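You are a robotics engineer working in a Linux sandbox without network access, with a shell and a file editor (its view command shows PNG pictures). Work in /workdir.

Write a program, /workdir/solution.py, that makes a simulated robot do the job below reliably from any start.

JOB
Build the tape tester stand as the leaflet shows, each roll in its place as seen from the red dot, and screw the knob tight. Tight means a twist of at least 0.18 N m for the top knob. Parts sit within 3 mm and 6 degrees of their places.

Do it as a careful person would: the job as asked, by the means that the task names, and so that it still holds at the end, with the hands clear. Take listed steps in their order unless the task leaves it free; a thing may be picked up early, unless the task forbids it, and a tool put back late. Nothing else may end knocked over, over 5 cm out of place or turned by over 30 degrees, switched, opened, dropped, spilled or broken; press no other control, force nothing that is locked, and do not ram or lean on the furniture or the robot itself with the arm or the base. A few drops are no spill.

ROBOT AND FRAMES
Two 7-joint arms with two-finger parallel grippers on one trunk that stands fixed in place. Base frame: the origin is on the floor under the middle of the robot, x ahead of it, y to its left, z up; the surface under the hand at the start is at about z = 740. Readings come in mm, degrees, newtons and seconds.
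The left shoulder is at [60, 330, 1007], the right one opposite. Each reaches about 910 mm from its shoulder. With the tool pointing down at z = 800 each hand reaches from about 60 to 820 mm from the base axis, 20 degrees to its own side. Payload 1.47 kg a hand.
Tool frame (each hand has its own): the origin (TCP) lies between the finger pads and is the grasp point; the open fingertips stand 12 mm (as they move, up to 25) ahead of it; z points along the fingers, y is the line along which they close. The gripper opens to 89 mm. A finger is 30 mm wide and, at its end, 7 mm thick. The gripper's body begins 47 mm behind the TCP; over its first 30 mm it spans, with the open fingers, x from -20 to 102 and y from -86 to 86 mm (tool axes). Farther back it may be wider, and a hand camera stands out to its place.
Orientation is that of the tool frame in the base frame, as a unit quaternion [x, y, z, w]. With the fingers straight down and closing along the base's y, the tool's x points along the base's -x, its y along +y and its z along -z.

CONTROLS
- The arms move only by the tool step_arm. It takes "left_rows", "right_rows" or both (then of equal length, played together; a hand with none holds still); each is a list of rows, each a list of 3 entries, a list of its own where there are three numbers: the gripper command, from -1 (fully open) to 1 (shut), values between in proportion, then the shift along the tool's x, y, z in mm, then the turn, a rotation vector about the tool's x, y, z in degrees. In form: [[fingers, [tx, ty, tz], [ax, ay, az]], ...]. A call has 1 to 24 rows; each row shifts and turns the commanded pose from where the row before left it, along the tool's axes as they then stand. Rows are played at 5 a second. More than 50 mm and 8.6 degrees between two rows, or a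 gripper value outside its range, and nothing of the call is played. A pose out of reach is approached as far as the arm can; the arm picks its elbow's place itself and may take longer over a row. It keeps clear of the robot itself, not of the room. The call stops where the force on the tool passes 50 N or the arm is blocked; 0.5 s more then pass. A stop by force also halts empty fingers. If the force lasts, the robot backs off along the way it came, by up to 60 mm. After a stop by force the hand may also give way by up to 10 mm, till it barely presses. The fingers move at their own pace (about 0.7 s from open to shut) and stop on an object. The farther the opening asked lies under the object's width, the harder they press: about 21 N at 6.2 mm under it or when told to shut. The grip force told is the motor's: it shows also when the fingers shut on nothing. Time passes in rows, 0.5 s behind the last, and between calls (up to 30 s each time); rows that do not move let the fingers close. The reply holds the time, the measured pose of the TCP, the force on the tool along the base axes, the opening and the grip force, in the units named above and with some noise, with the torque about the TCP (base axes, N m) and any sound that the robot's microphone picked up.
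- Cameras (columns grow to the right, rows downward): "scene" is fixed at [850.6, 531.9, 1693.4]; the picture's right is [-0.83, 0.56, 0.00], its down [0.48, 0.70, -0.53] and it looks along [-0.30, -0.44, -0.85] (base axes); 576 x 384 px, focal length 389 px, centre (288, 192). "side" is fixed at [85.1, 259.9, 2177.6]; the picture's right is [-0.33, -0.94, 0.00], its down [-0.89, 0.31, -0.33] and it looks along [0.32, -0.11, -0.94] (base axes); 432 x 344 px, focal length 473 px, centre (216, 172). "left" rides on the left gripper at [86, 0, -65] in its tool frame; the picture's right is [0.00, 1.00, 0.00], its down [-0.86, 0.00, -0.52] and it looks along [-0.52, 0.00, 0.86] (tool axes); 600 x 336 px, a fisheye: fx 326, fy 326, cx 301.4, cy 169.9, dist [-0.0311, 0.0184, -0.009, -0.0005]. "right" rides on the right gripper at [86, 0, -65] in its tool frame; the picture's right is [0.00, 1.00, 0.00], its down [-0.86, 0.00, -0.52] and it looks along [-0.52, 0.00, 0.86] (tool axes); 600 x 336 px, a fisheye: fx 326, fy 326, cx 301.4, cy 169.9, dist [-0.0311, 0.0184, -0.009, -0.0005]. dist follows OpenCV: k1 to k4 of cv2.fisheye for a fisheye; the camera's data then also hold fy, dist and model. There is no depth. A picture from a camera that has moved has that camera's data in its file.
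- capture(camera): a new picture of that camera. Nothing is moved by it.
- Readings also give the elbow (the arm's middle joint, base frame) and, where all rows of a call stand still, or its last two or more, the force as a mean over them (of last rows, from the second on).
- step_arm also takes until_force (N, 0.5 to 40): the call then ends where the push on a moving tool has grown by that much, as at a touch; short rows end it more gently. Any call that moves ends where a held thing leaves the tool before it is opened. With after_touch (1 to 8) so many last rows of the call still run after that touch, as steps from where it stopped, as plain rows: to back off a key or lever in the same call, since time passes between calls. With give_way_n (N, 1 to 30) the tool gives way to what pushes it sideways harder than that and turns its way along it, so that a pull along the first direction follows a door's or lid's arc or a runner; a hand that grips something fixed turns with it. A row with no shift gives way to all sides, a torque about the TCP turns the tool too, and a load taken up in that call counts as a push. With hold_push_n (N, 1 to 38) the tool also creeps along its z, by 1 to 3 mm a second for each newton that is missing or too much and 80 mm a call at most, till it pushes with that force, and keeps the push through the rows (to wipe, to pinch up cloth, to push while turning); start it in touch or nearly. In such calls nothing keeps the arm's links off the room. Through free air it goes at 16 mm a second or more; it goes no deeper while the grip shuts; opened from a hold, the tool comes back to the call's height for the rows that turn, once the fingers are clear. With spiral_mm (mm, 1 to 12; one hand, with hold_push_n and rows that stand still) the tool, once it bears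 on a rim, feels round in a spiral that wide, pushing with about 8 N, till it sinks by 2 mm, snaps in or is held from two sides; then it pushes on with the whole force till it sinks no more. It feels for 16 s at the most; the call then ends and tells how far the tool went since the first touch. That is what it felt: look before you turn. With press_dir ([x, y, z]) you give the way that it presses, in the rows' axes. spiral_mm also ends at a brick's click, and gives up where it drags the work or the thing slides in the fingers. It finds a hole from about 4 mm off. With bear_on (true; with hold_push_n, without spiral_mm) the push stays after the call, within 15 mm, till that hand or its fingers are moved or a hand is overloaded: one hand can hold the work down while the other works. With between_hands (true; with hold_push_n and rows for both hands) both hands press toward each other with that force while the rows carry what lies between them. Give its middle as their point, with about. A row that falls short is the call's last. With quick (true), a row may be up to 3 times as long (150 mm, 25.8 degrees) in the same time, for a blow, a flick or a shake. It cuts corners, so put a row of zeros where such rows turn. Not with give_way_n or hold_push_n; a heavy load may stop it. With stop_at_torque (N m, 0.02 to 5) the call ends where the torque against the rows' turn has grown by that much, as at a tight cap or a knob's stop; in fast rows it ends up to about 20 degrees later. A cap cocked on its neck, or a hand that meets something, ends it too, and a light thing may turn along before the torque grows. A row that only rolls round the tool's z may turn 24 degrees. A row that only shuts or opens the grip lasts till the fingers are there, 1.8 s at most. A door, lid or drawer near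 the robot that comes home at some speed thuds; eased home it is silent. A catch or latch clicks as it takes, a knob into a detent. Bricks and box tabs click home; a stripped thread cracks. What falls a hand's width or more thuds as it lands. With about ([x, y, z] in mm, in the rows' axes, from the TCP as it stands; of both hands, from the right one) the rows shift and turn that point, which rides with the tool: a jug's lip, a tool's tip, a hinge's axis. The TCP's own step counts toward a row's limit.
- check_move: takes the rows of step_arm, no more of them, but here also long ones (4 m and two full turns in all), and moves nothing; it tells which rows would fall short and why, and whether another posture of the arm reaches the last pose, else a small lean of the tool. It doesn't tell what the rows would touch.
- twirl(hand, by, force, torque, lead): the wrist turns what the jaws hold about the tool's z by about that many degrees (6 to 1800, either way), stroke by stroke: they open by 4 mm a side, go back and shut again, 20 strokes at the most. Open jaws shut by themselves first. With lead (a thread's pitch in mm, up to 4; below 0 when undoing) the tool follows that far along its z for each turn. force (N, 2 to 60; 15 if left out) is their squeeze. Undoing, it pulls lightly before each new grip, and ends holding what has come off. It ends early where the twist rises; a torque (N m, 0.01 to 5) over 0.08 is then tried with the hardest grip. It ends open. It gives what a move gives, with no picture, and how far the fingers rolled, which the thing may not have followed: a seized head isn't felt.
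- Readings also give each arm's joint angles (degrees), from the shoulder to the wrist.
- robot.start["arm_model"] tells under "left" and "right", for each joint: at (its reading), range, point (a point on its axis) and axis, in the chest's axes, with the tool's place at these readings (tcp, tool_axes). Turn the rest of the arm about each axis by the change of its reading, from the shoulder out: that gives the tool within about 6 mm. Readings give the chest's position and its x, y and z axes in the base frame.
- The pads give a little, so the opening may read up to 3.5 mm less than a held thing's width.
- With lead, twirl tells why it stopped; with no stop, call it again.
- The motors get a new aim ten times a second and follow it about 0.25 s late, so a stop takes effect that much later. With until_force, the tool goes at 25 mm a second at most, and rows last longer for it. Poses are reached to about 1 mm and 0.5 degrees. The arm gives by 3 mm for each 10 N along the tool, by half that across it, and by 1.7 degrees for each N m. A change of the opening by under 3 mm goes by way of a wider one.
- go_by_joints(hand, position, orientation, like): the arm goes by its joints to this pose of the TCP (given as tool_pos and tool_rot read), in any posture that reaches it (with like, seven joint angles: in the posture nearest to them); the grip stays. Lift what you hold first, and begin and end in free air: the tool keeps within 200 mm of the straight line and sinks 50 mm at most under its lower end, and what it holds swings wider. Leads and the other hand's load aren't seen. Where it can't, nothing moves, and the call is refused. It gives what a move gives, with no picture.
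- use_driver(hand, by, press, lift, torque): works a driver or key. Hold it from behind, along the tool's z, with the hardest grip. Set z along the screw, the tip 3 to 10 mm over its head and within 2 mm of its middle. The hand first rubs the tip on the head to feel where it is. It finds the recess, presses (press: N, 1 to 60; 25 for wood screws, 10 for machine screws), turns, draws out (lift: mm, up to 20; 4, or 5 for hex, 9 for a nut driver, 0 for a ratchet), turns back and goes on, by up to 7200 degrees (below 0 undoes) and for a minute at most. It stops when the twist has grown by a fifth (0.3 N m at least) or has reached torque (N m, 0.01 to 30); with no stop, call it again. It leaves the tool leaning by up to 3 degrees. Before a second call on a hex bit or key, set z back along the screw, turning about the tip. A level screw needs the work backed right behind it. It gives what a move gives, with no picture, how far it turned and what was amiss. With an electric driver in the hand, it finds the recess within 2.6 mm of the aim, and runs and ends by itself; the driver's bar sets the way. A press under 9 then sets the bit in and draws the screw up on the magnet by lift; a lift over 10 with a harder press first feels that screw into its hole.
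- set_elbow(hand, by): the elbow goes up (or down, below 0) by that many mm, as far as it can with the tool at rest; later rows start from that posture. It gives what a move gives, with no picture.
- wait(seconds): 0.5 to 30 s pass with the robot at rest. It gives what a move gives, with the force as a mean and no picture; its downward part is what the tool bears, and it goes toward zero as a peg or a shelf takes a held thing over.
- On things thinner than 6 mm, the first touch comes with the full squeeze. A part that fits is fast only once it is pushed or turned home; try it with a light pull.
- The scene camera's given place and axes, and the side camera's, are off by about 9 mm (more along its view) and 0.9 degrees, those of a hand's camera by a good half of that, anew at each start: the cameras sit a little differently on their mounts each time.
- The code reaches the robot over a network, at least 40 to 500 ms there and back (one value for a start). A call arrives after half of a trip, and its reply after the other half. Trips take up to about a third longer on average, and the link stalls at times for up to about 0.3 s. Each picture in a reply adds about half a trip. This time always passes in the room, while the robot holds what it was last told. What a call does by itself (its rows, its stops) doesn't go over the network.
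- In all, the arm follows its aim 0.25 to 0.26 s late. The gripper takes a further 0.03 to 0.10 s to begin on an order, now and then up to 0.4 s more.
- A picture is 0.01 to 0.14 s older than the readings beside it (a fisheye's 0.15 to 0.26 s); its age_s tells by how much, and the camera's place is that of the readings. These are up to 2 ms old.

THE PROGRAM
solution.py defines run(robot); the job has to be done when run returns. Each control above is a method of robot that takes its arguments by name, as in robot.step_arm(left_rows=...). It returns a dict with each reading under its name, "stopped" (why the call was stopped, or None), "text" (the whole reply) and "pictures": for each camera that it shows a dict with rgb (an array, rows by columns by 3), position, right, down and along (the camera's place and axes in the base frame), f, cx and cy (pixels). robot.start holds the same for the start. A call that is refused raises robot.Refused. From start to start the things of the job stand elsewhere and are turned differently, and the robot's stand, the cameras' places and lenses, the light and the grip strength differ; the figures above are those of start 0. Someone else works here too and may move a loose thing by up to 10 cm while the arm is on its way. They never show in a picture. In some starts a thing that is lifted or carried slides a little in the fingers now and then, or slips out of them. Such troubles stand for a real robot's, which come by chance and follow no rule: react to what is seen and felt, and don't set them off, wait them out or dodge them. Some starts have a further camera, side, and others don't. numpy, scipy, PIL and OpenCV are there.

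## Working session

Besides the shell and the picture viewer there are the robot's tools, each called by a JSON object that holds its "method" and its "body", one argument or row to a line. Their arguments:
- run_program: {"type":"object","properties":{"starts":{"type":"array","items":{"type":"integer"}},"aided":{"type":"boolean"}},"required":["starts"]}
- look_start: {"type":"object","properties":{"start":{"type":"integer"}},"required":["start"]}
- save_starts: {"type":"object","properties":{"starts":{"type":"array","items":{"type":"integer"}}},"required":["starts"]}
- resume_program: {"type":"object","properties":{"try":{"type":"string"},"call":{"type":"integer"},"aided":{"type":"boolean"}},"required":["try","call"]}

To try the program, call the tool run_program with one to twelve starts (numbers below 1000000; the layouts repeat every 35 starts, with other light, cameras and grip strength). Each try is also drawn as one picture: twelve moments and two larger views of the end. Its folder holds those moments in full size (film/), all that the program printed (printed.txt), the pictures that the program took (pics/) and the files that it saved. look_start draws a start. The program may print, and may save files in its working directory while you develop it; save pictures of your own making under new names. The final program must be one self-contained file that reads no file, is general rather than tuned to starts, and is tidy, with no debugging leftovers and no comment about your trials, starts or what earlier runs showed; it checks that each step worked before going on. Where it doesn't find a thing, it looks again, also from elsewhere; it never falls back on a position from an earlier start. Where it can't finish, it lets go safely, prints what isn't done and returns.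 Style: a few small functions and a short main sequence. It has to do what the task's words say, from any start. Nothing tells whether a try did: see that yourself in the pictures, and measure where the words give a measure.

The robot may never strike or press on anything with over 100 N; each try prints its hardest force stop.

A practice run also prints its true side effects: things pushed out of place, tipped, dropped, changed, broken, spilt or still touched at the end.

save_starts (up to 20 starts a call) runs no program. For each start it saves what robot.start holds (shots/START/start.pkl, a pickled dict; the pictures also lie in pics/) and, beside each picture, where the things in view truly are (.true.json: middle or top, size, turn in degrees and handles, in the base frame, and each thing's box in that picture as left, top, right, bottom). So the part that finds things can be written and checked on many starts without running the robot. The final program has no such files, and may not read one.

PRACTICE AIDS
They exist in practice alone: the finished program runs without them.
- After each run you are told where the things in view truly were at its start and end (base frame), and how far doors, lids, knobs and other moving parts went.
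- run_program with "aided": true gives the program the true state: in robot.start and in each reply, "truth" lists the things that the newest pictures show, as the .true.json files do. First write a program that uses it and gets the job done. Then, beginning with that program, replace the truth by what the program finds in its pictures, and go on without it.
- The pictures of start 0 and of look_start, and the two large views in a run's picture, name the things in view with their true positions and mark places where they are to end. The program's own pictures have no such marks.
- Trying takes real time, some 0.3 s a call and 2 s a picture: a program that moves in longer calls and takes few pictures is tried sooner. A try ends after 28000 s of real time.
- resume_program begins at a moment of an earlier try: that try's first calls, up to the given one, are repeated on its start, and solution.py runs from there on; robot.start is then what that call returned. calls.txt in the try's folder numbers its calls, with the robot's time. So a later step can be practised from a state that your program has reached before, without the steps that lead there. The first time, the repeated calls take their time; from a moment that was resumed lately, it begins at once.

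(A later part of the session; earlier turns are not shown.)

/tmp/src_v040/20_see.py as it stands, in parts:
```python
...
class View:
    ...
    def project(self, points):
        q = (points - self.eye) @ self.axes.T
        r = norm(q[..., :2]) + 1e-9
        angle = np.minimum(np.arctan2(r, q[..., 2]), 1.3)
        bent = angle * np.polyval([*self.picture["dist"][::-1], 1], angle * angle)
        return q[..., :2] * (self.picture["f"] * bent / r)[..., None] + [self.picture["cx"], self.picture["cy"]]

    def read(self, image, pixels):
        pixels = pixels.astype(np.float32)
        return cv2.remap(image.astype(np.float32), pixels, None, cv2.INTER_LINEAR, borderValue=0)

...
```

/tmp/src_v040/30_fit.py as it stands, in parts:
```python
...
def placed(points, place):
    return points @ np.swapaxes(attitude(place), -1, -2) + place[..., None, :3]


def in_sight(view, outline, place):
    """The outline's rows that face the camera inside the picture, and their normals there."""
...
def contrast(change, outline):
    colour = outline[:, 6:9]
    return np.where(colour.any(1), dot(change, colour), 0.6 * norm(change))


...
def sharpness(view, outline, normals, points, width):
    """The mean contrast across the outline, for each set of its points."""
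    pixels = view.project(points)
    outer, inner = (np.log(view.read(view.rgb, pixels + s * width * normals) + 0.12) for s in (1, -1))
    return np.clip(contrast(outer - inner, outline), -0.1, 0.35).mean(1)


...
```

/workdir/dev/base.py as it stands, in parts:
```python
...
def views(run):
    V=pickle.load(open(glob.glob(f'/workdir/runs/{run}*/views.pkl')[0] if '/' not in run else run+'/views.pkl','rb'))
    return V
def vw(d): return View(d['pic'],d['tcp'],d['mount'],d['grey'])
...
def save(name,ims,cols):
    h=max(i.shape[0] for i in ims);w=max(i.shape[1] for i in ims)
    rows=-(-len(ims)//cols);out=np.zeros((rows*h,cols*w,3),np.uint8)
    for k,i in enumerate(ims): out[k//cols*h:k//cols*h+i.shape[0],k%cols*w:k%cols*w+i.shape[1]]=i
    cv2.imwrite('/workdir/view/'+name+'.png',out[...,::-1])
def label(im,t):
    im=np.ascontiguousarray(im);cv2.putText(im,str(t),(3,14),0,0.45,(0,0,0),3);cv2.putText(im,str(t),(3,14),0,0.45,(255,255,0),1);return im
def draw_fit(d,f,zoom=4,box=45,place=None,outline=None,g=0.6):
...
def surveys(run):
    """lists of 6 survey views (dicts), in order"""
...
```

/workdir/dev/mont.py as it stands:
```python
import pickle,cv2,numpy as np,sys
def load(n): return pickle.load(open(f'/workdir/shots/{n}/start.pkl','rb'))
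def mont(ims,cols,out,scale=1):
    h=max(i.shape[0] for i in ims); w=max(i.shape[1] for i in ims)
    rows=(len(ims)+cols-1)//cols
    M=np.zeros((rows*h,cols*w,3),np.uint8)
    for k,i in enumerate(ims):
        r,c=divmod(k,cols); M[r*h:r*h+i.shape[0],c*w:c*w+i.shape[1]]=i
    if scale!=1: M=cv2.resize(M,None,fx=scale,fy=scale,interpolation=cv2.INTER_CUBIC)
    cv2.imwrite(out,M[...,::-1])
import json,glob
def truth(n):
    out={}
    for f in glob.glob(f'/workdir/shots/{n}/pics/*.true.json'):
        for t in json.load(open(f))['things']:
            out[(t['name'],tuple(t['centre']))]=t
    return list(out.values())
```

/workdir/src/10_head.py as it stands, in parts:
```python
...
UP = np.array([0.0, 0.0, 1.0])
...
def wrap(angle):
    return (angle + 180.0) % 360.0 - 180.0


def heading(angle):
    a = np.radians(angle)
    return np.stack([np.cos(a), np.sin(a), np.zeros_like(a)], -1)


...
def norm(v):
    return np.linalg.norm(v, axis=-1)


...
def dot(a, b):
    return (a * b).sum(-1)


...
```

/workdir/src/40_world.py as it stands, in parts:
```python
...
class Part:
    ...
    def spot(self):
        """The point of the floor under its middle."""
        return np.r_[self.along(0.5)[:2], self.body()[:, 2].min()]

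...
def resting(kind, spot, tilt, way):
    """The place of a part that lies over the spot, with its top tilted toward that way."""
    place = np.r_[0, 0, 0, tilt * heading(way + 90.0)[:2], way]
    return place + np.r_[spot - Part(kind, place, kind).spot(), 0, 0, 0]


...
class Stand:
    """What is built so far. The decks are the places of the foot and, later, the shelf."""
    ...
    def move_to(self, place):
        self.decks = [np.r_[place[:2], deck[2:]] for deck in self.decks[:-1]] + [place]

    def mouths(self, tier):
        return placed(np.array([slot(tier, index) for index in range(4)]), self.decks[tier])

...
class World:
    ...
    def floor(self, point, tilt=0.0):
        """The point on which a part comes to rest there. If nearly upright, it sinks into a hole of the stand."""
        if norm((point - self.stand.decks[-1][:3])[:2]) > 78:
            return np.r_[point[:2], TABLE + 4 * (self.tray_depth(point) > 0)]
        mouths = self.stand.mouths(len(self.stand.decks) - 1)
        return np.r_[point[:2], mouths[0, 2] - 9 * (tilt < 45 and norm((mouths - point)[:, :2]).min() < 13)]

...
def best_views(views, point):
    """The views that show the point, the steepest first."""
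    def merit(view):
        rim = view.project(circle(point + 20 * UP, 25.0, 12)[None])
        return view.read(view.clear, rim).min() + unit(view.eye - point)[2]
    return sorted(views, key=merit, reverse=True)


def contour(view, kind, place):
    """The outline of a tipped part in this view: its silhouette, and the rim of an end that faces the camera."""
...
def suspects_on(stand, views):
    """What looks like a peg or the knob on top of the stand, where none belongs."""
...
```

```bash
cd /workdir && cat > dev/t_stray.py <<'E'
"""benchmark of stray perception: events = (run, survey views or hover view, world state, suspect)"""
exec(open('/workdir/dev/base.py').read())
import re,copy
def mkworld(S):
    W=dict(S["world"]); names=W.pop("wanted",None); W["right_limit"]=W.pop("right_wall",W.get("right_limit",-460))
    if "todo" not in W: W["todo"]=[(n,0) for n in names]
    return World(**W, stand=Stand(**S["stand"]), loose=[Part(**p) for p in S["loose"]])
def events(run):
    run='/workdir/runs/'+run; V=views(run); ST=pickle.load(open(run+'/states.pkl','rb')); sv=surveys(run); out=[]
    for n,S in enumerate(sv[1:]):
        cs=[c for c in ST if c<=S[0]['call']]
        if not cs: continue
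        w=mkworld(pickle.loads(ST[max(cs)])); nxt=min([c for c in ST if c>S[-1]['call']]+[1e9])
        fs=[f for d in S for f in d['fits'] if f['who'] in('find_stand','look_again')]
        if fs: w.stand.move_to(max(fs,key=lambda f:f['share'])['place'])
        deck=w.stand.decks[-1]
        near=[d for d in V if S[-1]['call']<d['call']<nxt and not d['hold'] and any(f['who'] in('sight','pick') for f in d['fits'])]
        out.append((w,S,near))
    return out
E
cat > /tmp/b1.py <<'E'
exec(open('/workdir/dev/t_stray.py').read())
from multiprocessing import Pool
def contrast_at(views,kind,place,span):
    seen=[(v,*in_sight(v,contour(v,kind,place),place)) for v in views]; seen=[s for s in seen if len(s[1])>=12]
    for step,count,width in ((3.0,span//3,3.0),(1.0,2,1.5)):
        steps=step*np.arange(-count,count+1); shifts=np.stack(np.meshgrid(steps,steps,[0.]),-1).reshape(-1,1,3)
        score=sum(sharpness(v,o,n,placed(o[:,:3],place)+shifts,width*326/norm(v.eye-place[:3])) for v,o,n in seen)/len(views)+np.zeros(len(shifts))
        place=place+np.r_[shifts[score.argmax(),0],0,0,0]
    return score.max(),place
def classes(w,views,spot):
    top=w.floor(spot,90); res={}
    res['up']=contrast_at(views,'peg',resting('peg',top,0,0),15)
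    res['flat']=max((contrast_at(views,'peg',resting('peg',top,90,a),15) for a in range(0,180,12)),key=lambda t:t[0])
    tier=len(w.stand.decks)-1; m=w.stand.mouths(tier); m=m[norm((m-spot)[:,:2]).argmin()]
    if norm((m-spot)[:2])<28:
        res['seat']=contrast_at(views,'peg',resting('peg',m-10*UP,0,0),0)
        res['cock']=max((contrast_at(views,'peg',resting('peg',m-10*UP+7.2*heading(float(a)),45,a),0) for a in range(0,360,12)),key=lambda t:t[0])
    return res
def job(run):
    L=[];I=[]
    for k,(w,S,near) in enumerate(events(run)):
        vs=[vw(d) for d in S]
        if w.wanted==['knob']: continue
        for sp in [p for p in suspects_on(w.stand,vs) if p.kind=='peg']:
            b=best_views(vs,sp.spot())[:3]; r=classes(w,b,sp.spot()); c=max(r,key=lambda c:r[c][0]); p=Part('peg',r[c][1],'peg')
            L.append(f"{run[9:]} s{k} {c:4} {p.spot().round()} {p.place[5]:.0f} | "+' '.join(f"{n} {v[0]:.3f}" for n,v in r.items()))
            d=S[vs.index(b[0])]; I.append(label(draw_fit(d,None,3,30,p.place,contour(b[0],'peg',p.place)),f"{run[9:]} s{k} {c} {r[c][0]:.2f}"))
    return L,I
with Pool(2) as P: R=P.map(job,[f'041_start{s}' for s in range(12)],chunksize=1)
for L,I in R: print('\n'.join(L))
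save('a',sum((I for L,I in R),[]),11)
E
time python /tmp/b1.py
```

```text
0 s1 cock [548.  16. 838.] 144 | up 0.132 flat 0.201 seat 0.089 cock 0.201
0 s2 cock [548.  15. 838.] 180 | up 0.107 flat 0.173 seat 0.099 cock 0.204
0 s3 cock [554.  19. 838.] 96 | up 0.106 flat 0.192 seat 0.089 cock 0.222
0 s4 cock [548.  17. 838.] 144 | up 0.134 flat 0.200 seat 0.092 cock 0.206
0 s5 cock [548.  16. 838.] 180 | up 0.103 flat 0.167 seat 0.099 cock 0.199
0 s6 cock [554.  19. 838.] 96 | up 0.117 flat 0.184 seat 0.088 cock 0.226
0 s10 cock [494.  82. 838.] 84 | up 0.151 flat 0.197 seat 0.125 cock 0.207
0 s11 seat [553.  13. 838.] 0 | up 0.194 flat 0.176 seat 0.254 cock 0.181
0 s11 cock [493.  82. 838.] 72 | up 0.133 flat 0.200 seat 0.116 cock 0.247
0 s12 seat [553.  13. 838.] 0 | up 0.218 flat 0.177 seat 0.278 cock 0.194
0 s12 cock [493.  83. 838.] 72 | up 0.145 flat 0.257 seat 0.132 cock 0.283
0 s13 cock [493.  81. 838.] 84 | up 0.150 flat 0.203 seat 0.127 cock 0.209
0 s14 cock [493.  82. 838.] 72 | up 0.122 flat 0.205 seat 0.116 cock 0.237
1 s1 cock [541. 144. 754.] 12 | up 0.100 flat 0.089 seat 0.101 cock 0.101
1 s1 up   [463. 131. 764.] 0 | up 0.114 flat 0.076 seat 0.091 cock 0.094
1 s3 up   [455.  83. 764.] 0 | up 0.313 flat 0.172
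1 s4 cock [529. 145. 839.] 84 | up 0.187 flat 0.228 seat 0.143 cock 0.273
1 s5 seat [540.  77. 839.] 0 | up 0.242 flat 0.156 seat 0.285 cock 0.183
1 s5 cock [528. 146. 839.] 84 | up 0.184 flat 0.270 seat 0.157 cock 0.276
1 s6 seat [540.  77. 839.] 0 | up 0.194 flat 0.175 seat 0.264 cock 0.182
1 s6 cock [529. 144. 839.] 84 | up 0.167 flat 0.193 seat 0.138 cock 0.226
1 s7 seat [540.  77. 839.] 0 | up 0.207 flat 0.178 seat 0.276 cock 0.183
1 s7 cock [529. 145. 839.] 84 | up 0.188 flat 0.234 seat 0.145 cock 0.272
1 s8 cock [529. 145. 839.] 84 | up 0.174 flat 0.267 seat 0.149 cock 0.276
1 s9 cock [529. 144. 839.] 84 | up 0.168 flat 0.191 seat 0.138 cock 0.222
1 s10 cock [529. 146. 839.] 84 | up 0.185 flat 0.236 seat 0.150 cock 0.272
2 s1 cock [575.  19. 839.] 240 | up 0.108 flat 0.165 seat 0.086 cock 0.187
2 s2 cock [576.  19. 839.] 252 | up 0.145 flat 0.214 seat 0.151 cock 0.247
2 s3 cock [576.  19. 839.] 252 | up 0.136 flat 0.202 seat 0.120 cock 0.234
2 s4 cock [575.  20. 839.] 240 | up 0.107 flat 0.159 seat 0.086 cock 0.188
2 s5 cock [575.  18. 839.] 252 | up 0.143 flat 0.210 seat 0.152 cock 0.244
2 s6 cock [576.  19. 839.] 252 | up 0.124 flat 0.173 seat 0.099 cock 0.223
3 s0 cock [522.  76. 754.] 96 | up 0.184 flat 0.216 seat 0.165 cock 0.297
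3 s1 cock [522.  79. 754.] 84 | up 0.163 flat 0.190 seat 0.148 cock 0.251
3 s1 seat [593. 144. 754.] 0 | up 0.116 flat 0.089 seat 0.122 cock 0.099
3 s2 cock [521.  78. 754.] 96 | up 0.150 flat 0.230 seat 0.152 cock 0.278
3 s3 cock [521.  78. 754.] 96 | up 0.184 flat 0.229 seat 0.159 cock 0.290
3 s4 cock [524.  79. 754.] 72 | up 0.129 flat 0.200 seat 0.140 cock 0.272
3 s4 up   [524. 147. 764.] 0 | up 0.121 flat 0.073 seat 0.120 cock 0.105
3 s4 seat [593. 144. 754.] 0 | up 0.115 flat 0.088 seat 0.119 cock 0.099
3 s5 cock [523.  80. 754.] 72 | up 0.108 flat 0.219 seat 0.127 cock 0.246
3 s6 cock [523.  81. 754.] 72 | up 0.156 flat 0.224 seat 0.145 cock 0.287
3 s7 cock [524.  81. 754.] 72 | up 0.164 flat 0.190 seat 0.140 cock 0.237
3 s7 seat [595. 145. 754.] 0 | up 0.119 flat 0.087 seat 0.122 cock 0.100
3 s7 seat [525. 148. 754.] 0 | up 0.113 flat 0.073 seat 0.121 cock 0.095
3 s8 cock [524.  81. 754.] 84 | up 0.147 flat 0.237 seat 0.159 cock 0.275
3 s9 cock [587. 143. 754.] 192 | up 0.124 flat 0.229 seat 0.126 cock 0.232
3 s10 cock [588. 143. 754.] 192 | up 0.215 flat 0.281 seat 0.207 cock 0.285
3 s10 seat [524. 150. 754.] 0 | up 0.124 flat 0.073 seat 0.130 cock 0.108
3 s11 cock [587. 144. 754.] 180 | up 0.110 flat 0.204 seat 0.113 cock 0.217
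3 s12 cock [588. 144. 754.] 192 | up 0.132 flat 0.244 seat 0.124 cock 0.252
3 s13 cock [588. 143. 754.] 192 | up 0.212 flat 0.280 seat 0.209 cock 0.288
3 s13 seat [524. 150. 754.] 0 | up 0.116 flat 0.074 seat 0.123 cock 0.105
3 s14 cock [587. 144. 754.] 180 | up 0.104 flat 0.199 seat 0.113 cock 0.215
3 s15 cock [587. 144. 754.] 192 | up 0.133 flat 0.237 seat 0.128 cock 0.254
3 s16 cock [589. 143. 754.] 192 | up 0.216 flat 0.280 seat 0.209 cock 0.285
3 s16 seat [524. 149. 754.] 0 | up 0.113 flat 0.071 seat 0.119 cock 0.106
3 s17 cock [587. 144. 754.] 180 | up 0.106 flat 0.196 seat 0.112 cock 0.211
3 s18 up   [558. 163. 764.] 0 | up 0.308 flat 0.147
3 s19 cock [528.  86. 839.] 48 | up 0.113 flat 0.173 seat 0.085 cock 0.226
3 s20 cock [527.  86. 839.] 60 | up 0.125 flat 0.150 seat 0.111 cock 0.225
3 s20 cock [531. 151. 839.] 72 | up 0.084 flat 0.068 seat 0.088 cock 0.092
3 s21 cock [528.  86. 839.] 60 | up 0.099 flat 0.186 seat 0.100 cock 0.230
3 s22 cock [529.  86. 839.] 48 | up 0.114 flat 0.176 seat 0.089 cock 0.220
3 s23 cock [528.  87. 839.] 60 | up 0.119 flat 0.144 seat 0.113 cock 0.224
3 s24 cock [528.  86. 839.] 60 | up 0.098 flat 0.178 seat 0.100 cock 0.228
3 s25 cock [529.  92. 839.] 48 | up 0.115 flat 0.200 seat 0.085 cock 0.260
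3 s26 cock [529.  92. 839.] 48 | up 0.120 flat 0.165 seat 0.106 cock 0.255
3 s26 up   [534. 149. 849.] 0 | up 0.136 flat 0.092 seat 0.131 cock 0.112
3 s27 cock [528.  92. 839.] 60 | up 0.108 flat 0.208 seat 0.092 cock 0.256
4 s0 flat [543. -18. 764.] 0 | up 0.127 flat 0.236 seat 0.119 cock 0.221
4 s4 cock [549. -14. 838.] 24 | up 0.109 flat 0.229 seat 0.098 cock 0.232
4 s5 cock [549. -13. 838.] 36 | up 0.097 flat 0.172 seat 0.092 cock 0.238
4 s8 up   [510. -69. 848.] 0 | up 0.094 flat 0.078 seat 0.087 cock 0.090
4 s8 cock [465. -40. 838.] 336 | up 0.101 flat 0.084 seat 0.090 cock 0.128
4 s11 up   [510. -69. 848.] 0 | up 0.100 flat 0.079 seat 0.090 cock 0.091
4 s11 cock [465. -40. 838.] 336 | up 0.102 flat 0.087 seat 0.089 cock 0.125
4 s14 up   [510. -69. 848.] 0 | up 0.094 flat 0.079 seat 0.088 cock 0.089
4 s14 cock [465. -40. 838.] 336 | up 0.101 flat 0.087 seat 0.087 cock 0.123
5 s0 flat [523. 152. 764.] 48 | up 0.171 flat 0.234 seat 0.163 cock 0.228
5 s1 flat [523. 152. 764.] 48 | up 0.169 flat 0.241 seat 0.152 cock 0.208
5 s1 up   [461. 126. 764.] 0 | up 0.106 flat 0.079 seat 0.090 cock 0.097
5 s2 flat [490.  56. 764.] 96 | up 0.137 flat 0.255 seat 0.152 cock 0.185
5 s4 cock [474. 123. 839.] 348 | up 0.121 flat 0.153 seat 0.108 cock 0.211
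5 s5 cock [474. 122. 839.] 348 | up 0.122 flat 0.161 seat 0.096 cock 0.225
5 s6 cock [472. 120. 839.] 312 | up 0.117 flat 0.153 seat 0.098 cock 0.204
5 s7 cock [474. 123. 839.] 348 | up 0.122 flat 0.158 seat 0.111 cock 0.210
5 s8 cock [473. 123. 839.] 348 | up 0.126 flat 0.154 seat 0.101 cock 0.230
5 s9 cock [473. 119. 839.] 312 | up 0.116 flat 0.158 seat 0.096 cock 0.212
5 s10 cock [474. 123. 839.] 348 | up 0.099 flat 0.162 seat 0.111 cock 0.213
5 s11 cock [473. 123. 839.] 348 | up 0.116 flat 0.160 seat 0.101 cock 0.229
5 s12 cock [474. 122. 839.] 348 | up 0.098 flat 0.182 seat 0.081 cock 0.225
6 s0 flat [628. -64. 764.] 24 | up 0.103 flat 0.262 seat 0.121 cock 0.247
6 s1 cock [628. -62. 754.] 24 | up 0.105 flat 0.238 seat 0.115 cock 0.242
6 s2 flat [619.   2. 764.] 60 | up 0.137 flat 0.223 seat 0.127 cock 0.205
6 s3 flat [619.   5. 764.] 60 | up 0.140 flat 0.241 seat 0.134 cock 0.221
7 s0 cock [534. -72. 838.] 36 | up 0.099 flat 0.143 seat 0.116 cock 0.215
7 s1 cock [533. -72. 838.] 36 | up 0.115 flat 0.159 seat 0.100 cock 0.224
7 s2 cock [534. -71. 838.] 36 | up 0.112 flat 0.207 seat 0.110 cock 0.240
7 s3 cock [534. -71. 838.] 48 | up 0.100 flat 0.140 seat 0.121 cock 0.208
7 s4 cock [533. -71. 838.] 48 | up 0.116 flat 0.168 seat 0.100 cock 0.230
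7 s5 cock [534. -71. 838.] 48 | up 0.116 flat 0.209 seat 0.113 cock 0.249
7 s6 cock [534. -71. 838.] 48 | up 0.104 flat 0.145 seat 0.123 cock 0.209
7 s7 cock [533. -71. 838.] 48 | up 0.117 flat 0.164 seat 0.104 cock 0.231
7 s8 cock [534. -71. 838.] 48 | up 0.115 flat 0.209 seat 0.116 cock 0.245
8 s1 seat [408. 164. 754.] 0 | up 0.111 flat 0.173 seat 0.208 cock 0.126
8 s2 flat [433. 168. 764.] 84 | up 0.099 flat 0.177
8 s2 seat [408. 165. 754.] 0 | up 0.115 flat 0.106 seat 0.159 cock 0.105
8 s3 seat [408. 164. 754.] 0 | up 0.127 flat 0.174 seat 0.210 cock 0.145
8 s3 seat [408. 164. 754.] 0 | up 0.164 flat 0.139 seat 0.210 cock 0.145
8 s4 seat [408. 164. 754.] 0 | up 0.174 flat 0.145 seat 0.209 cock 0.122
8 s4 seat [408. 164. 754.] 0 | up 0.145 flat 0.167 seat 0.209 cock 0.122
8 s5 flat [434. 169. 764.] 84 | up 0.095 flat 0.179
8 s5 seat [407. 164. 754.] 0 | up 0.113 flat 0.107 seat 0.166 cock 0.106
8 s6 seat [408. 164. 754.] 0 | up 0.164 flat 0.142 seat 0.212 cock 0.143
8 s6 seat [408. 164. 754.] 0 | up 0.125 flat 0.172 seat 0.212 cock 0.143
8 s7 seat [408. 164. 754.] 0 | up 0.117 flat 0.173 seat 0.211 cock 0.122
8 s7 seat [408. 164. 754.] 0 | up 0.175 flat 0.136 seat 0.211 cock 0.122
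8 s8 flat [434. 169. 764.] 84 | up 0.100 flat 0.181
8 s8 seat [407. 164. 754.] 0 | up 0.114 flat 0.107 seat 0.162 cock 0.108
9 s1 flat [396. 148. 764.] 12 | up 0.177 flat 0.249 seat 0.118 cock 0.188
9 s1 up   [453. 145. 764.] 0 | up 0.110 flat 0.097 seat 0.096 cock 0.110
9 s2 cock [385.  66. 754.] 312 | up 0.075 flat 0.108 seat 0.086 cock 0.125
9 s4 cock [386. 129. 839.] 276 | up 0.108 flat 0.153 seat 0.088 cock 0.196
9 s5 cock [384. 127. 839.] 288 | up 0.112 flat 0.162 seat 0.096 cock 0.189
9 s6 cock [383. 127. 839.] 264 | up 0.118 flat 0.138 seat 0.091 cock 0.171
9 s7 cock [384. 127. 839.] 264 | up 0.125 flat 0.157 seat 0.093 cock 0.185
9 s8 cock [382. 127. 839.] 276 | up 0.118 flat 0.164 seat 0.100 cock 0.192
9 s9 cock [383. 127. 839.] 264 | up 0.116 flat 0.134 seat 0.086 cock 0.168
9 s10 cock [384. 127. 839.] 264 | up 0.125 flat 0.153 seat 0.097 cock 0.187
9 s11 cock [383. 127. 839.] 276 | up 0.120 flat 0.163 seat 0.105 cock 0.198
9 s12 cock [384. 127. 839.] 264 | up 0.108 flat 0.128 seat 0.084 cock 0.176
10 s0 flat [507. -48. 764.] 96 | up 0.141 flat 0.249 seat 0.152 cock 0.210
11 s2 up   [406.  11. 848.] 0 | up 0.238 flat 0.144 seat 0.100 cock 0.120
real	0m56.030s
user	1m43.563s
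sys	0m4.010s
```

View /workdir/view/a.png

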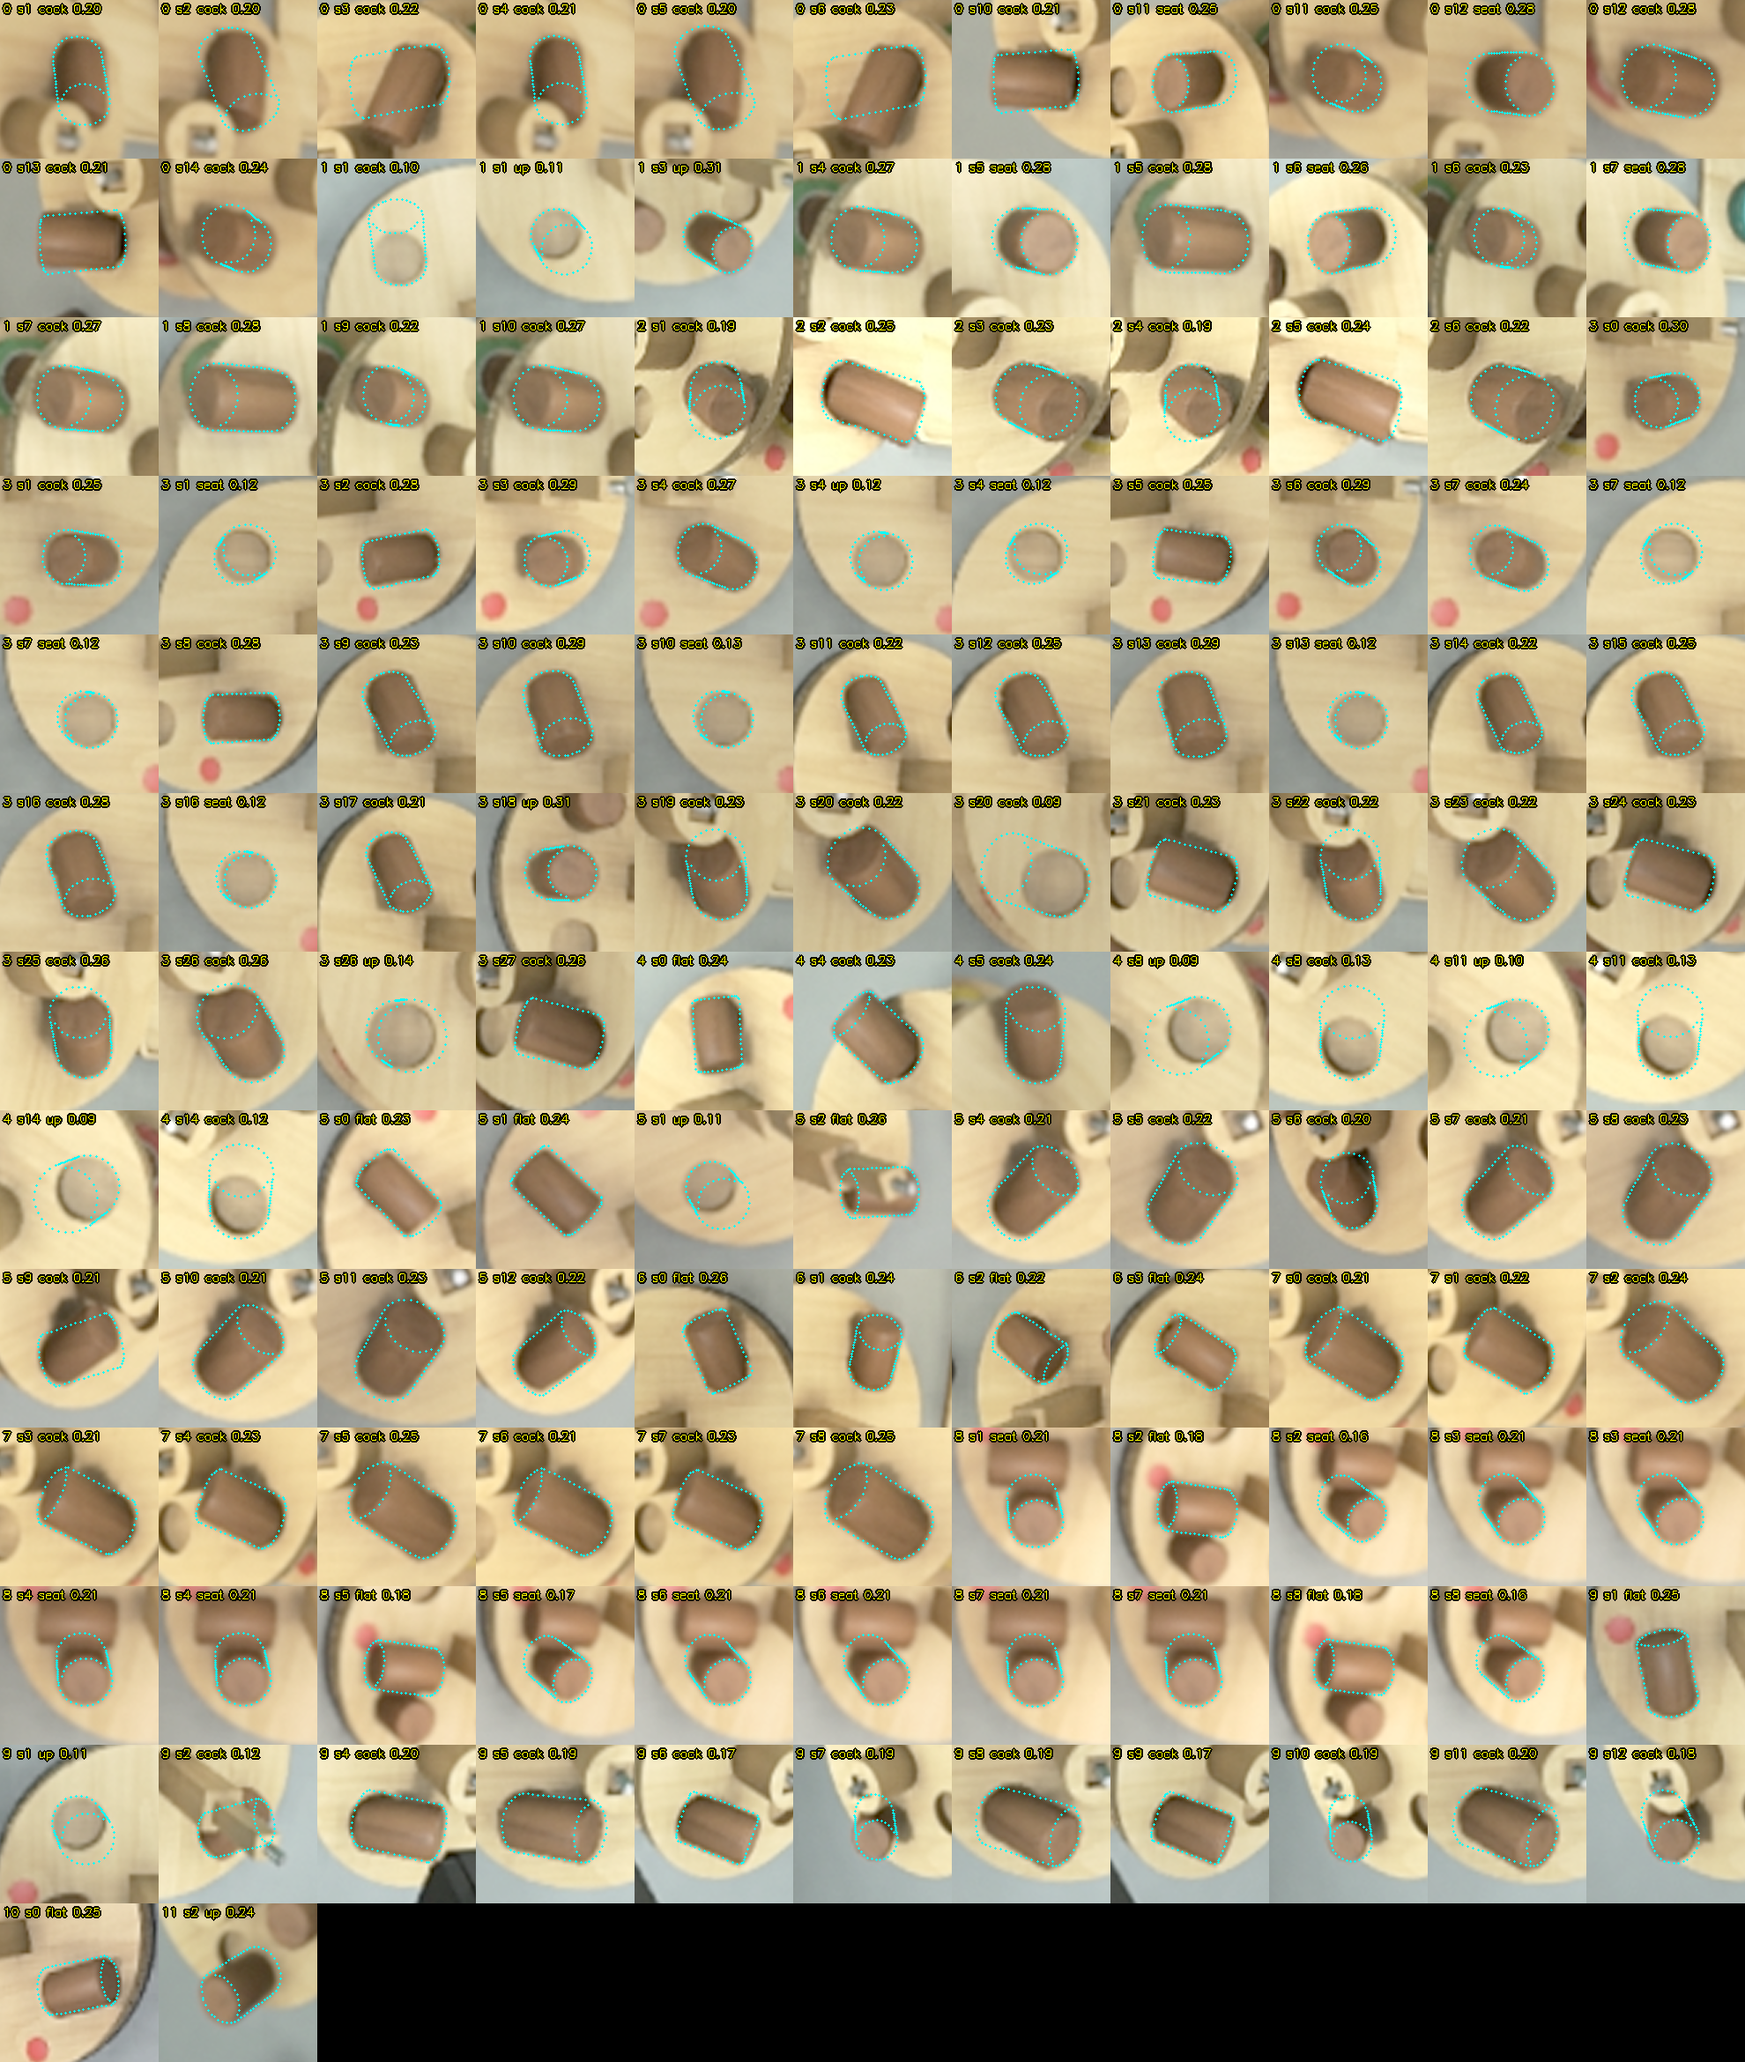

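```bash
cd /workdir && cat > /tmp/b2.py <<'E'
exec(open('/workdir/dev/t_stray.py').read())
from multiprocessing import Pool
TRUTH={(0,1,6):('cock',150),(0,10,14):('cock',78),(1,4,10):('cock',84),(2,1,6):('cock',248),(3,0,3):('cock',94),(3,4,8):('cock',75),(3,9,17):('cock',190),(3,19,24):('cock',55),(3,25,27):('cock',52),(5,0,1):('flat',48),(5,2,2):('flat',94),(5,4,12):('cock',345),(7,0,8):('cock',42),(9,4,12):('cock',275),(9,1,1):('flat',12),(10,0,0):('flat',96),(6,2,3):('flat',60),(4,5,5):('cock',36)}
def terms(v,o,n,pts,width):
    px=v.project(pts)
    outer,inner=(np.log(v.read(v.rgb,px+s*width*n)+0.12) for s in (1,-1))
    a=np.clip(contrast(outer-inner,o),-0.1,0.35).mean(1)
    sil=o[:,6:9].any(1)&(o[:,6]!=0.2)
    if not sil.any(): return a,0*a
    mo,mi=(v.read(v.brown,px+s*width*n) for s in (1,-1))
    return a,(mi-mo)[:,sil].mean(1)
def contrast_at(views,kind,place,span,K):
    seen=[(v,*in_sight(v,contour(v,kind,place),place)) for v in views]; seen=[s for s in seen if len(s[1])>=12]
    for step,count,width in ((3.0,span//3,3.0),(1.0,2,1.5)):
        steps=step*np.arange(-count,count+1); shifts=np.stack(np.meshgrid(steps,steps,[0.]),-1).reshape(-1,1,3)
        score=sum(np.dot([1,K],terms(v,o,n,placed(o[:,:3],place)+shifts,width*326/norm(v.eye-place[:3]))) for v,o,n in seen)/len(views)+np.zeros(len(shifts))
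        place=place+np.r_[shifts[score.argmax(),0],0,0,0]
    return score.max(),place
def classes(w,views,spot,K):
    top=w.floor(spot,90); res={}
    res['up']=contrast_at(views,'peg',resting('peg',top,0,0),15,K)
    res['flat']=max((contrast_at(views,'peg',resting('peg',top,90,a),15,K) for a in range(0,180,12)),key=lambda t:t[0])
    tier=len(w.stand.decks)-1; m=w.stand.mouths(tier); m=m[norm((m-spot)[:,:2]).argmin()]
    if norm((m-spot)[:2])<28:
        res['seat']=contrast_at(views,'peg',resting('peg',m-10*UP,0,0),0,K)
        res['cock']=max((contrast_at(views,'peg',resting('peg',m-10*UP+7.2*heading(float(a)),45,a),0,K) for a in range(0,360,12)),key=lambda t:t[0])
    return res
VAR=[(3,0),(3,0.3),(5,0),(5,0.3),(4,0.6)]
def job(s):
    out=[]
    for k,(w,S,near) in enumerate(events(f'041_start{s}')):
        T=[t for (a,b,c),t in TRUTH.items() if a==s and b<=k<=c]
        vs=[vw(d) for d in S]
        if w.wanted==['knob']: continue
        for v in vs: v.brown=(np.clip((29-v.hue)/4,0,1)*(v.hue>8)*(v.saturation>0.25)).astype(np.float32)
        sps=[p for p in suspects_on(w.stand,vs) if p.kind=='peg']
        if not sps or (s==3 and k in(12,13,14,15,16,17,22,23,24)): continue
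        row=[]
        for nv,K in VAR:
            rs=[classes(w,best_views(vs,sp.spot())[:nv],sp.spot(),K) for sp in sps]
            bs=[max(r.items(),key=lambda t:t[1][0]) for r in rs]
            c,(sc,pl)=max([b for b in bs if b[0]!='seat'] or bs,key=lambda t:t[1][0])
            e=abs(wrap((pl[5]-T[0][1])*(1+(c=='flat')))/(1+(c=='flat'))) if T else -1
            row.append((c,round(sc,2),int(e),(not T) or (c==T[0][0] and e<14),min(round(b[1][0],2) for b in bs)))
        out.append((s,k,bool(T),row))
    return out
with Pool(2) as P: R=sum(P.map(job,[3,0,5,1,2,4,6,7,8,9,10,11],chunksize=1),[])
for i,v in enumerate(VAR): print(v,'wrong',[(s,k,r[i][0],r[i][2]) for s,k,t,r in R if not r[i][3]],'min real',min(r[i][1] for s,k,t,r in R if t))
for s,k,t,r in R:
    if not t or r[0][4]<0.15: print(s,k,[(x[0],float(x[1]),float(x[4])) for x in r])
E
time python /tmp/b2.py
```

```text
(3, 0) wrong [(0, 2, 'cock', 30), (0, 3, 'cock', 54), (0, 5, 'cock', 30), (0, 6, 'cock', 54), (5, 6, 'cock', 33), (5, 9, 'cock', 33)] min real 0.17
(3, 0.3) wrong [(0, 1, 'cock', 30), (0, 2, 'cock', 30), (0, 3, 'cock', 42), (0, 5, 'cock', 30), (0, 6, 'cock', 54), (5, 7, 'cock', 45), (6, 2, 'cock', 180)] min real 0.22
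(5, 0) wrong [(3, 4, 'cock', 15), (3, 5, 'cock', 15), (3, 11, 'cock', 14), (0, 1, 'cock', 18), (0, 2, 'cock', 30), (0, 3, 'cock', 54), (0, 4, 'cock', 18), (0, 5, 'cock', 18), (0, 6, 'cock', 54), (6, 2, 'cock', 180), (9, 11, 'cock', 25)] min real 0.1
(5, 0.3) wrong [(0, 1, 'cock', 18), (0, 2, 'cock', 30), (0, 3, 'cock', 18), (0, 4, 'cock', 18), (0, 5, 'cock', 30), (0, 6, 'cock', 42), (5, 7, 'cock', 45), (6, 2, 'cock', 180)] min real 0.13
(4, 0.6) wrong [(3, 11, 'cock', 26), (0, 1, 'cock', 18), (0, 2, 'cock', 30), (0, 3, 'cock', 42), (0, 4, 'cock', 18), (0, 5, 'cock', 30), (0, 6, 'cock', 42), (5, 7, 'cock', 45), (6, 2, 'cock', 180)] min real 0.2
3 1 [('cock', 0.25, 0.12), ('cock', 0.34, 0.13), ('cock', 0.27, 0.11), ('cock', 0.35, 0.12), ('cock', 0.43, 0.13)]
3 4 [('cock', 0.27, 0.12), ('cock', 0.38, 0.13), ('cock', 0.29, 0.1), ('cock', 0.37, 0.1), ('cock', 0.47, 0.11)]
3 7 [('cock', 0.24, 0.12), ('cock', 0.33, 0.12), ('cock', 0.26, 0.09), ('cock', 0.33, 0.09), ('cock', 0.43, 0.1)]
3 10 [('cock', 0.29, 0.13), ('cock', 0.37, 0.13), ('cock', 0.25, 0.09), ('cock', 0.32, 0.1), ('cock', 0.42, 0.11)]
3 18 [('up', 0.31, 0.31), ('up', 0.41, 0.41), ('up', 0.25, 0.25), ('up', 0.32, 0.32), ('up', 0.43, 0.43)]
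3 20 [('cock', 0.22, 0.09), ('cock', 0.37, 0.09), ('cock', 0.23, 0.08), ('cock', 0.34, 0.08), ('cock', 0.47, 0.11)]
3 26 [('cock', 0.26, 0.14), ('cock', 0.36, 0.16), ('cock', 0.26, 0.08), ('cock', 0.35, 0.1), ('cock', 0.46, 0.14)]
5 1 [('flat', 0.24, 0.11), ('flat', 0.3, 0.12), ('flat', 0.23, 0.08), ('flat', 0.28, 0.09), ('flat', 0.33, 0.13)]
1 1 [('up', 0.11, 0.1), ('up', 0.12, 0.11), ('up', 0.09, 0.09), ('up', 0.1, 0.1), ('up', 0.12, 0.12)]
1 3 [('up', 0.31, 0.31), ('up', 0.39, 0.39), ('up', 0.19, 0.19), ('up', 0.24, 0.24), ('up', 0.36, 0.36)]
4 0 [('flat', 0.24, 0.24), ('flat', 0.34, 0.34), ('flat', 0.18, 0.18), ('flat', 0.27, 0.27), ('flat', 0.44, 0.44)]
4 4 [('cock', 0.23, 0.23), ('cock', 0.36, 0.36), ('cock', 0.2, 0.2), ('cock', 0.3, 0.3), ('cock', 0.45, 0.45)]
4 8 [('cock', 0.13, 0.09), ('cock', 0.13, 0.11), ('cock', 0.09, 0.06), ('up', 0.09, 0.07), ('cock', 0.1, 0.1)]
4 11 [('cock', 0.13, 0.1), ('cock', 0.13, 0.12), ('up', 0.09, 0.06), ('up', 0.1, 0.08), ('cock', 0.09, 0.09)]
4 14 [('cock', 0.12, 0.09), ('cock', 0.12, 0.11), ('up', 0.09, 0.06), ('up', 0.1, 0.07), ('cock', 0.09, 0.09)]
6 0 [('flat', 0.26, 0.26), ('flat', 0.36, 0.36), ('cock', 0.23, 0.23), ('cock', 0.33, 0.33), ('cock', 0.43, 0.43)]
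6 1 [('cock', 0.24, 0.24), ('cock', 0.37, 0.37), ('cock', 0.22, 0.22), ('cock', 0.33, 0.33), ('cock', 0.45, 0.45)]
8 1 [('seat', 0.21, 0.21), ('seat', 0.3, 0.3), ('seat', 0.14, 0.14), ('seat', 0.2, 0.2), ('seat', 0.33, 0.33)]
8 2 [('flat', 0.18, 0.16), ('flat', 0.25, 0.21), ('flat', 0.13, 0.1), ('flat', 0.18, 0.13), ('flat', 0.29, 0.2)]
8 3 [('seat', 0.21, 0.21), ('seat', 0.3, 0.3), ('seat', 0.15, 0.15), ('seat', 0.2, 0.2), ('seat', 0.32, 0.32)]
8 4 [('seat', 0.21, 0.21), ('seat', 0.31, 0.31), ('seat', 0.14, 0.14), ('seat', 0.2, 0.2), ('seat', 0.33, 0.33)]
8 5 [('flat', 0.18, 0.17), ('flat', 0.26, 0.21), ('flat', 0.13, 0.1), ('flat', 0.18, 0.13), ('flat', 0.29, 0.2)]
8 6 [('seat', 0.21, 0.21), ('seat', 0.3, 0.3), ('seat', 0.15, 0.15), ('seat', 0.21, 0.21), ('seat', 0.33, 0.33)]
8 7 [('seat', 0.21, 0.21), ('seat', 0.31, 0.31), ('seat', 0.14, 0.14), ('seat', 0.21, 0.21), ('seat', 0.34, 0.34)]
8 8 [('flat', 0.18, 0.16), ('flat', 0.26, 0.2), ('flat', 0.13, 0.1), ('flat', 0.19, 0.13), ('flat', 0.3, 0.19)]
9 1 [('flat', 0.25, 0.11), ('flat', 0.33, 0.11), ('flat', 0.18, 0.1), ('flat', 0.23, 0.1), ('flat', 0.35, 0.1)]
9 2 [('cock', 0.12, 0.12), ('cock', 0.19, 0.19), ('cock', 0.1, 0.1), ('cock', 0.16, 0.16), ('cock', 0.29, 0.29)]
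11 2 [('up', 0.24, 0.24), ('up', 0.31, 0.31), ('up', 0.17, 0.17), ('up', 0.23, 0.23), ('up', 0.35, 0.35)]
real	3m13.425s
user	6m6.721s
sys	0m1.536s
```

```bash
cd /workdir && cat > /tmp/b3.py <<'E'
exec(open('/workdir/dev/t_stray.py').read())
ims=[]
for s,k,a in ((0,3,150.),(0,2,150.),(5,6,345.),(6,2,240.)):
    w,S,near=events(f'041_start{s}')[k]; vs=[vw(d) for d in S]
    sp=[p for p in suspects_on(w.stand,vs) if p.kind=='peg'][0].spot(); m=w.stand.mouths(len(w.stand.decks)-1); m=m[norm((m-sp)[:,:2]).argmin()]
    pl=resting('peg',m-10*UP+7.2*heading(a),45,a)
    for v in best_views(vs,sp)[:5]:
        d=S[vs.index(v)]; ims.append(label(draw_fit(d,None,4,35,pl,contour(v,'peg',pl)),f"{s} s{k} {d['side']} {d['pose'][:2].round()}"))
    d=(near or S)[0]; ims.append(cv2.resize(draw_fit(d,None,2,90,pl,contour(vw(d),'peg',pl)),(280,280)))
save('a',ims,6)
E
python /tmp/b3.py
```

```text
(no output)
```

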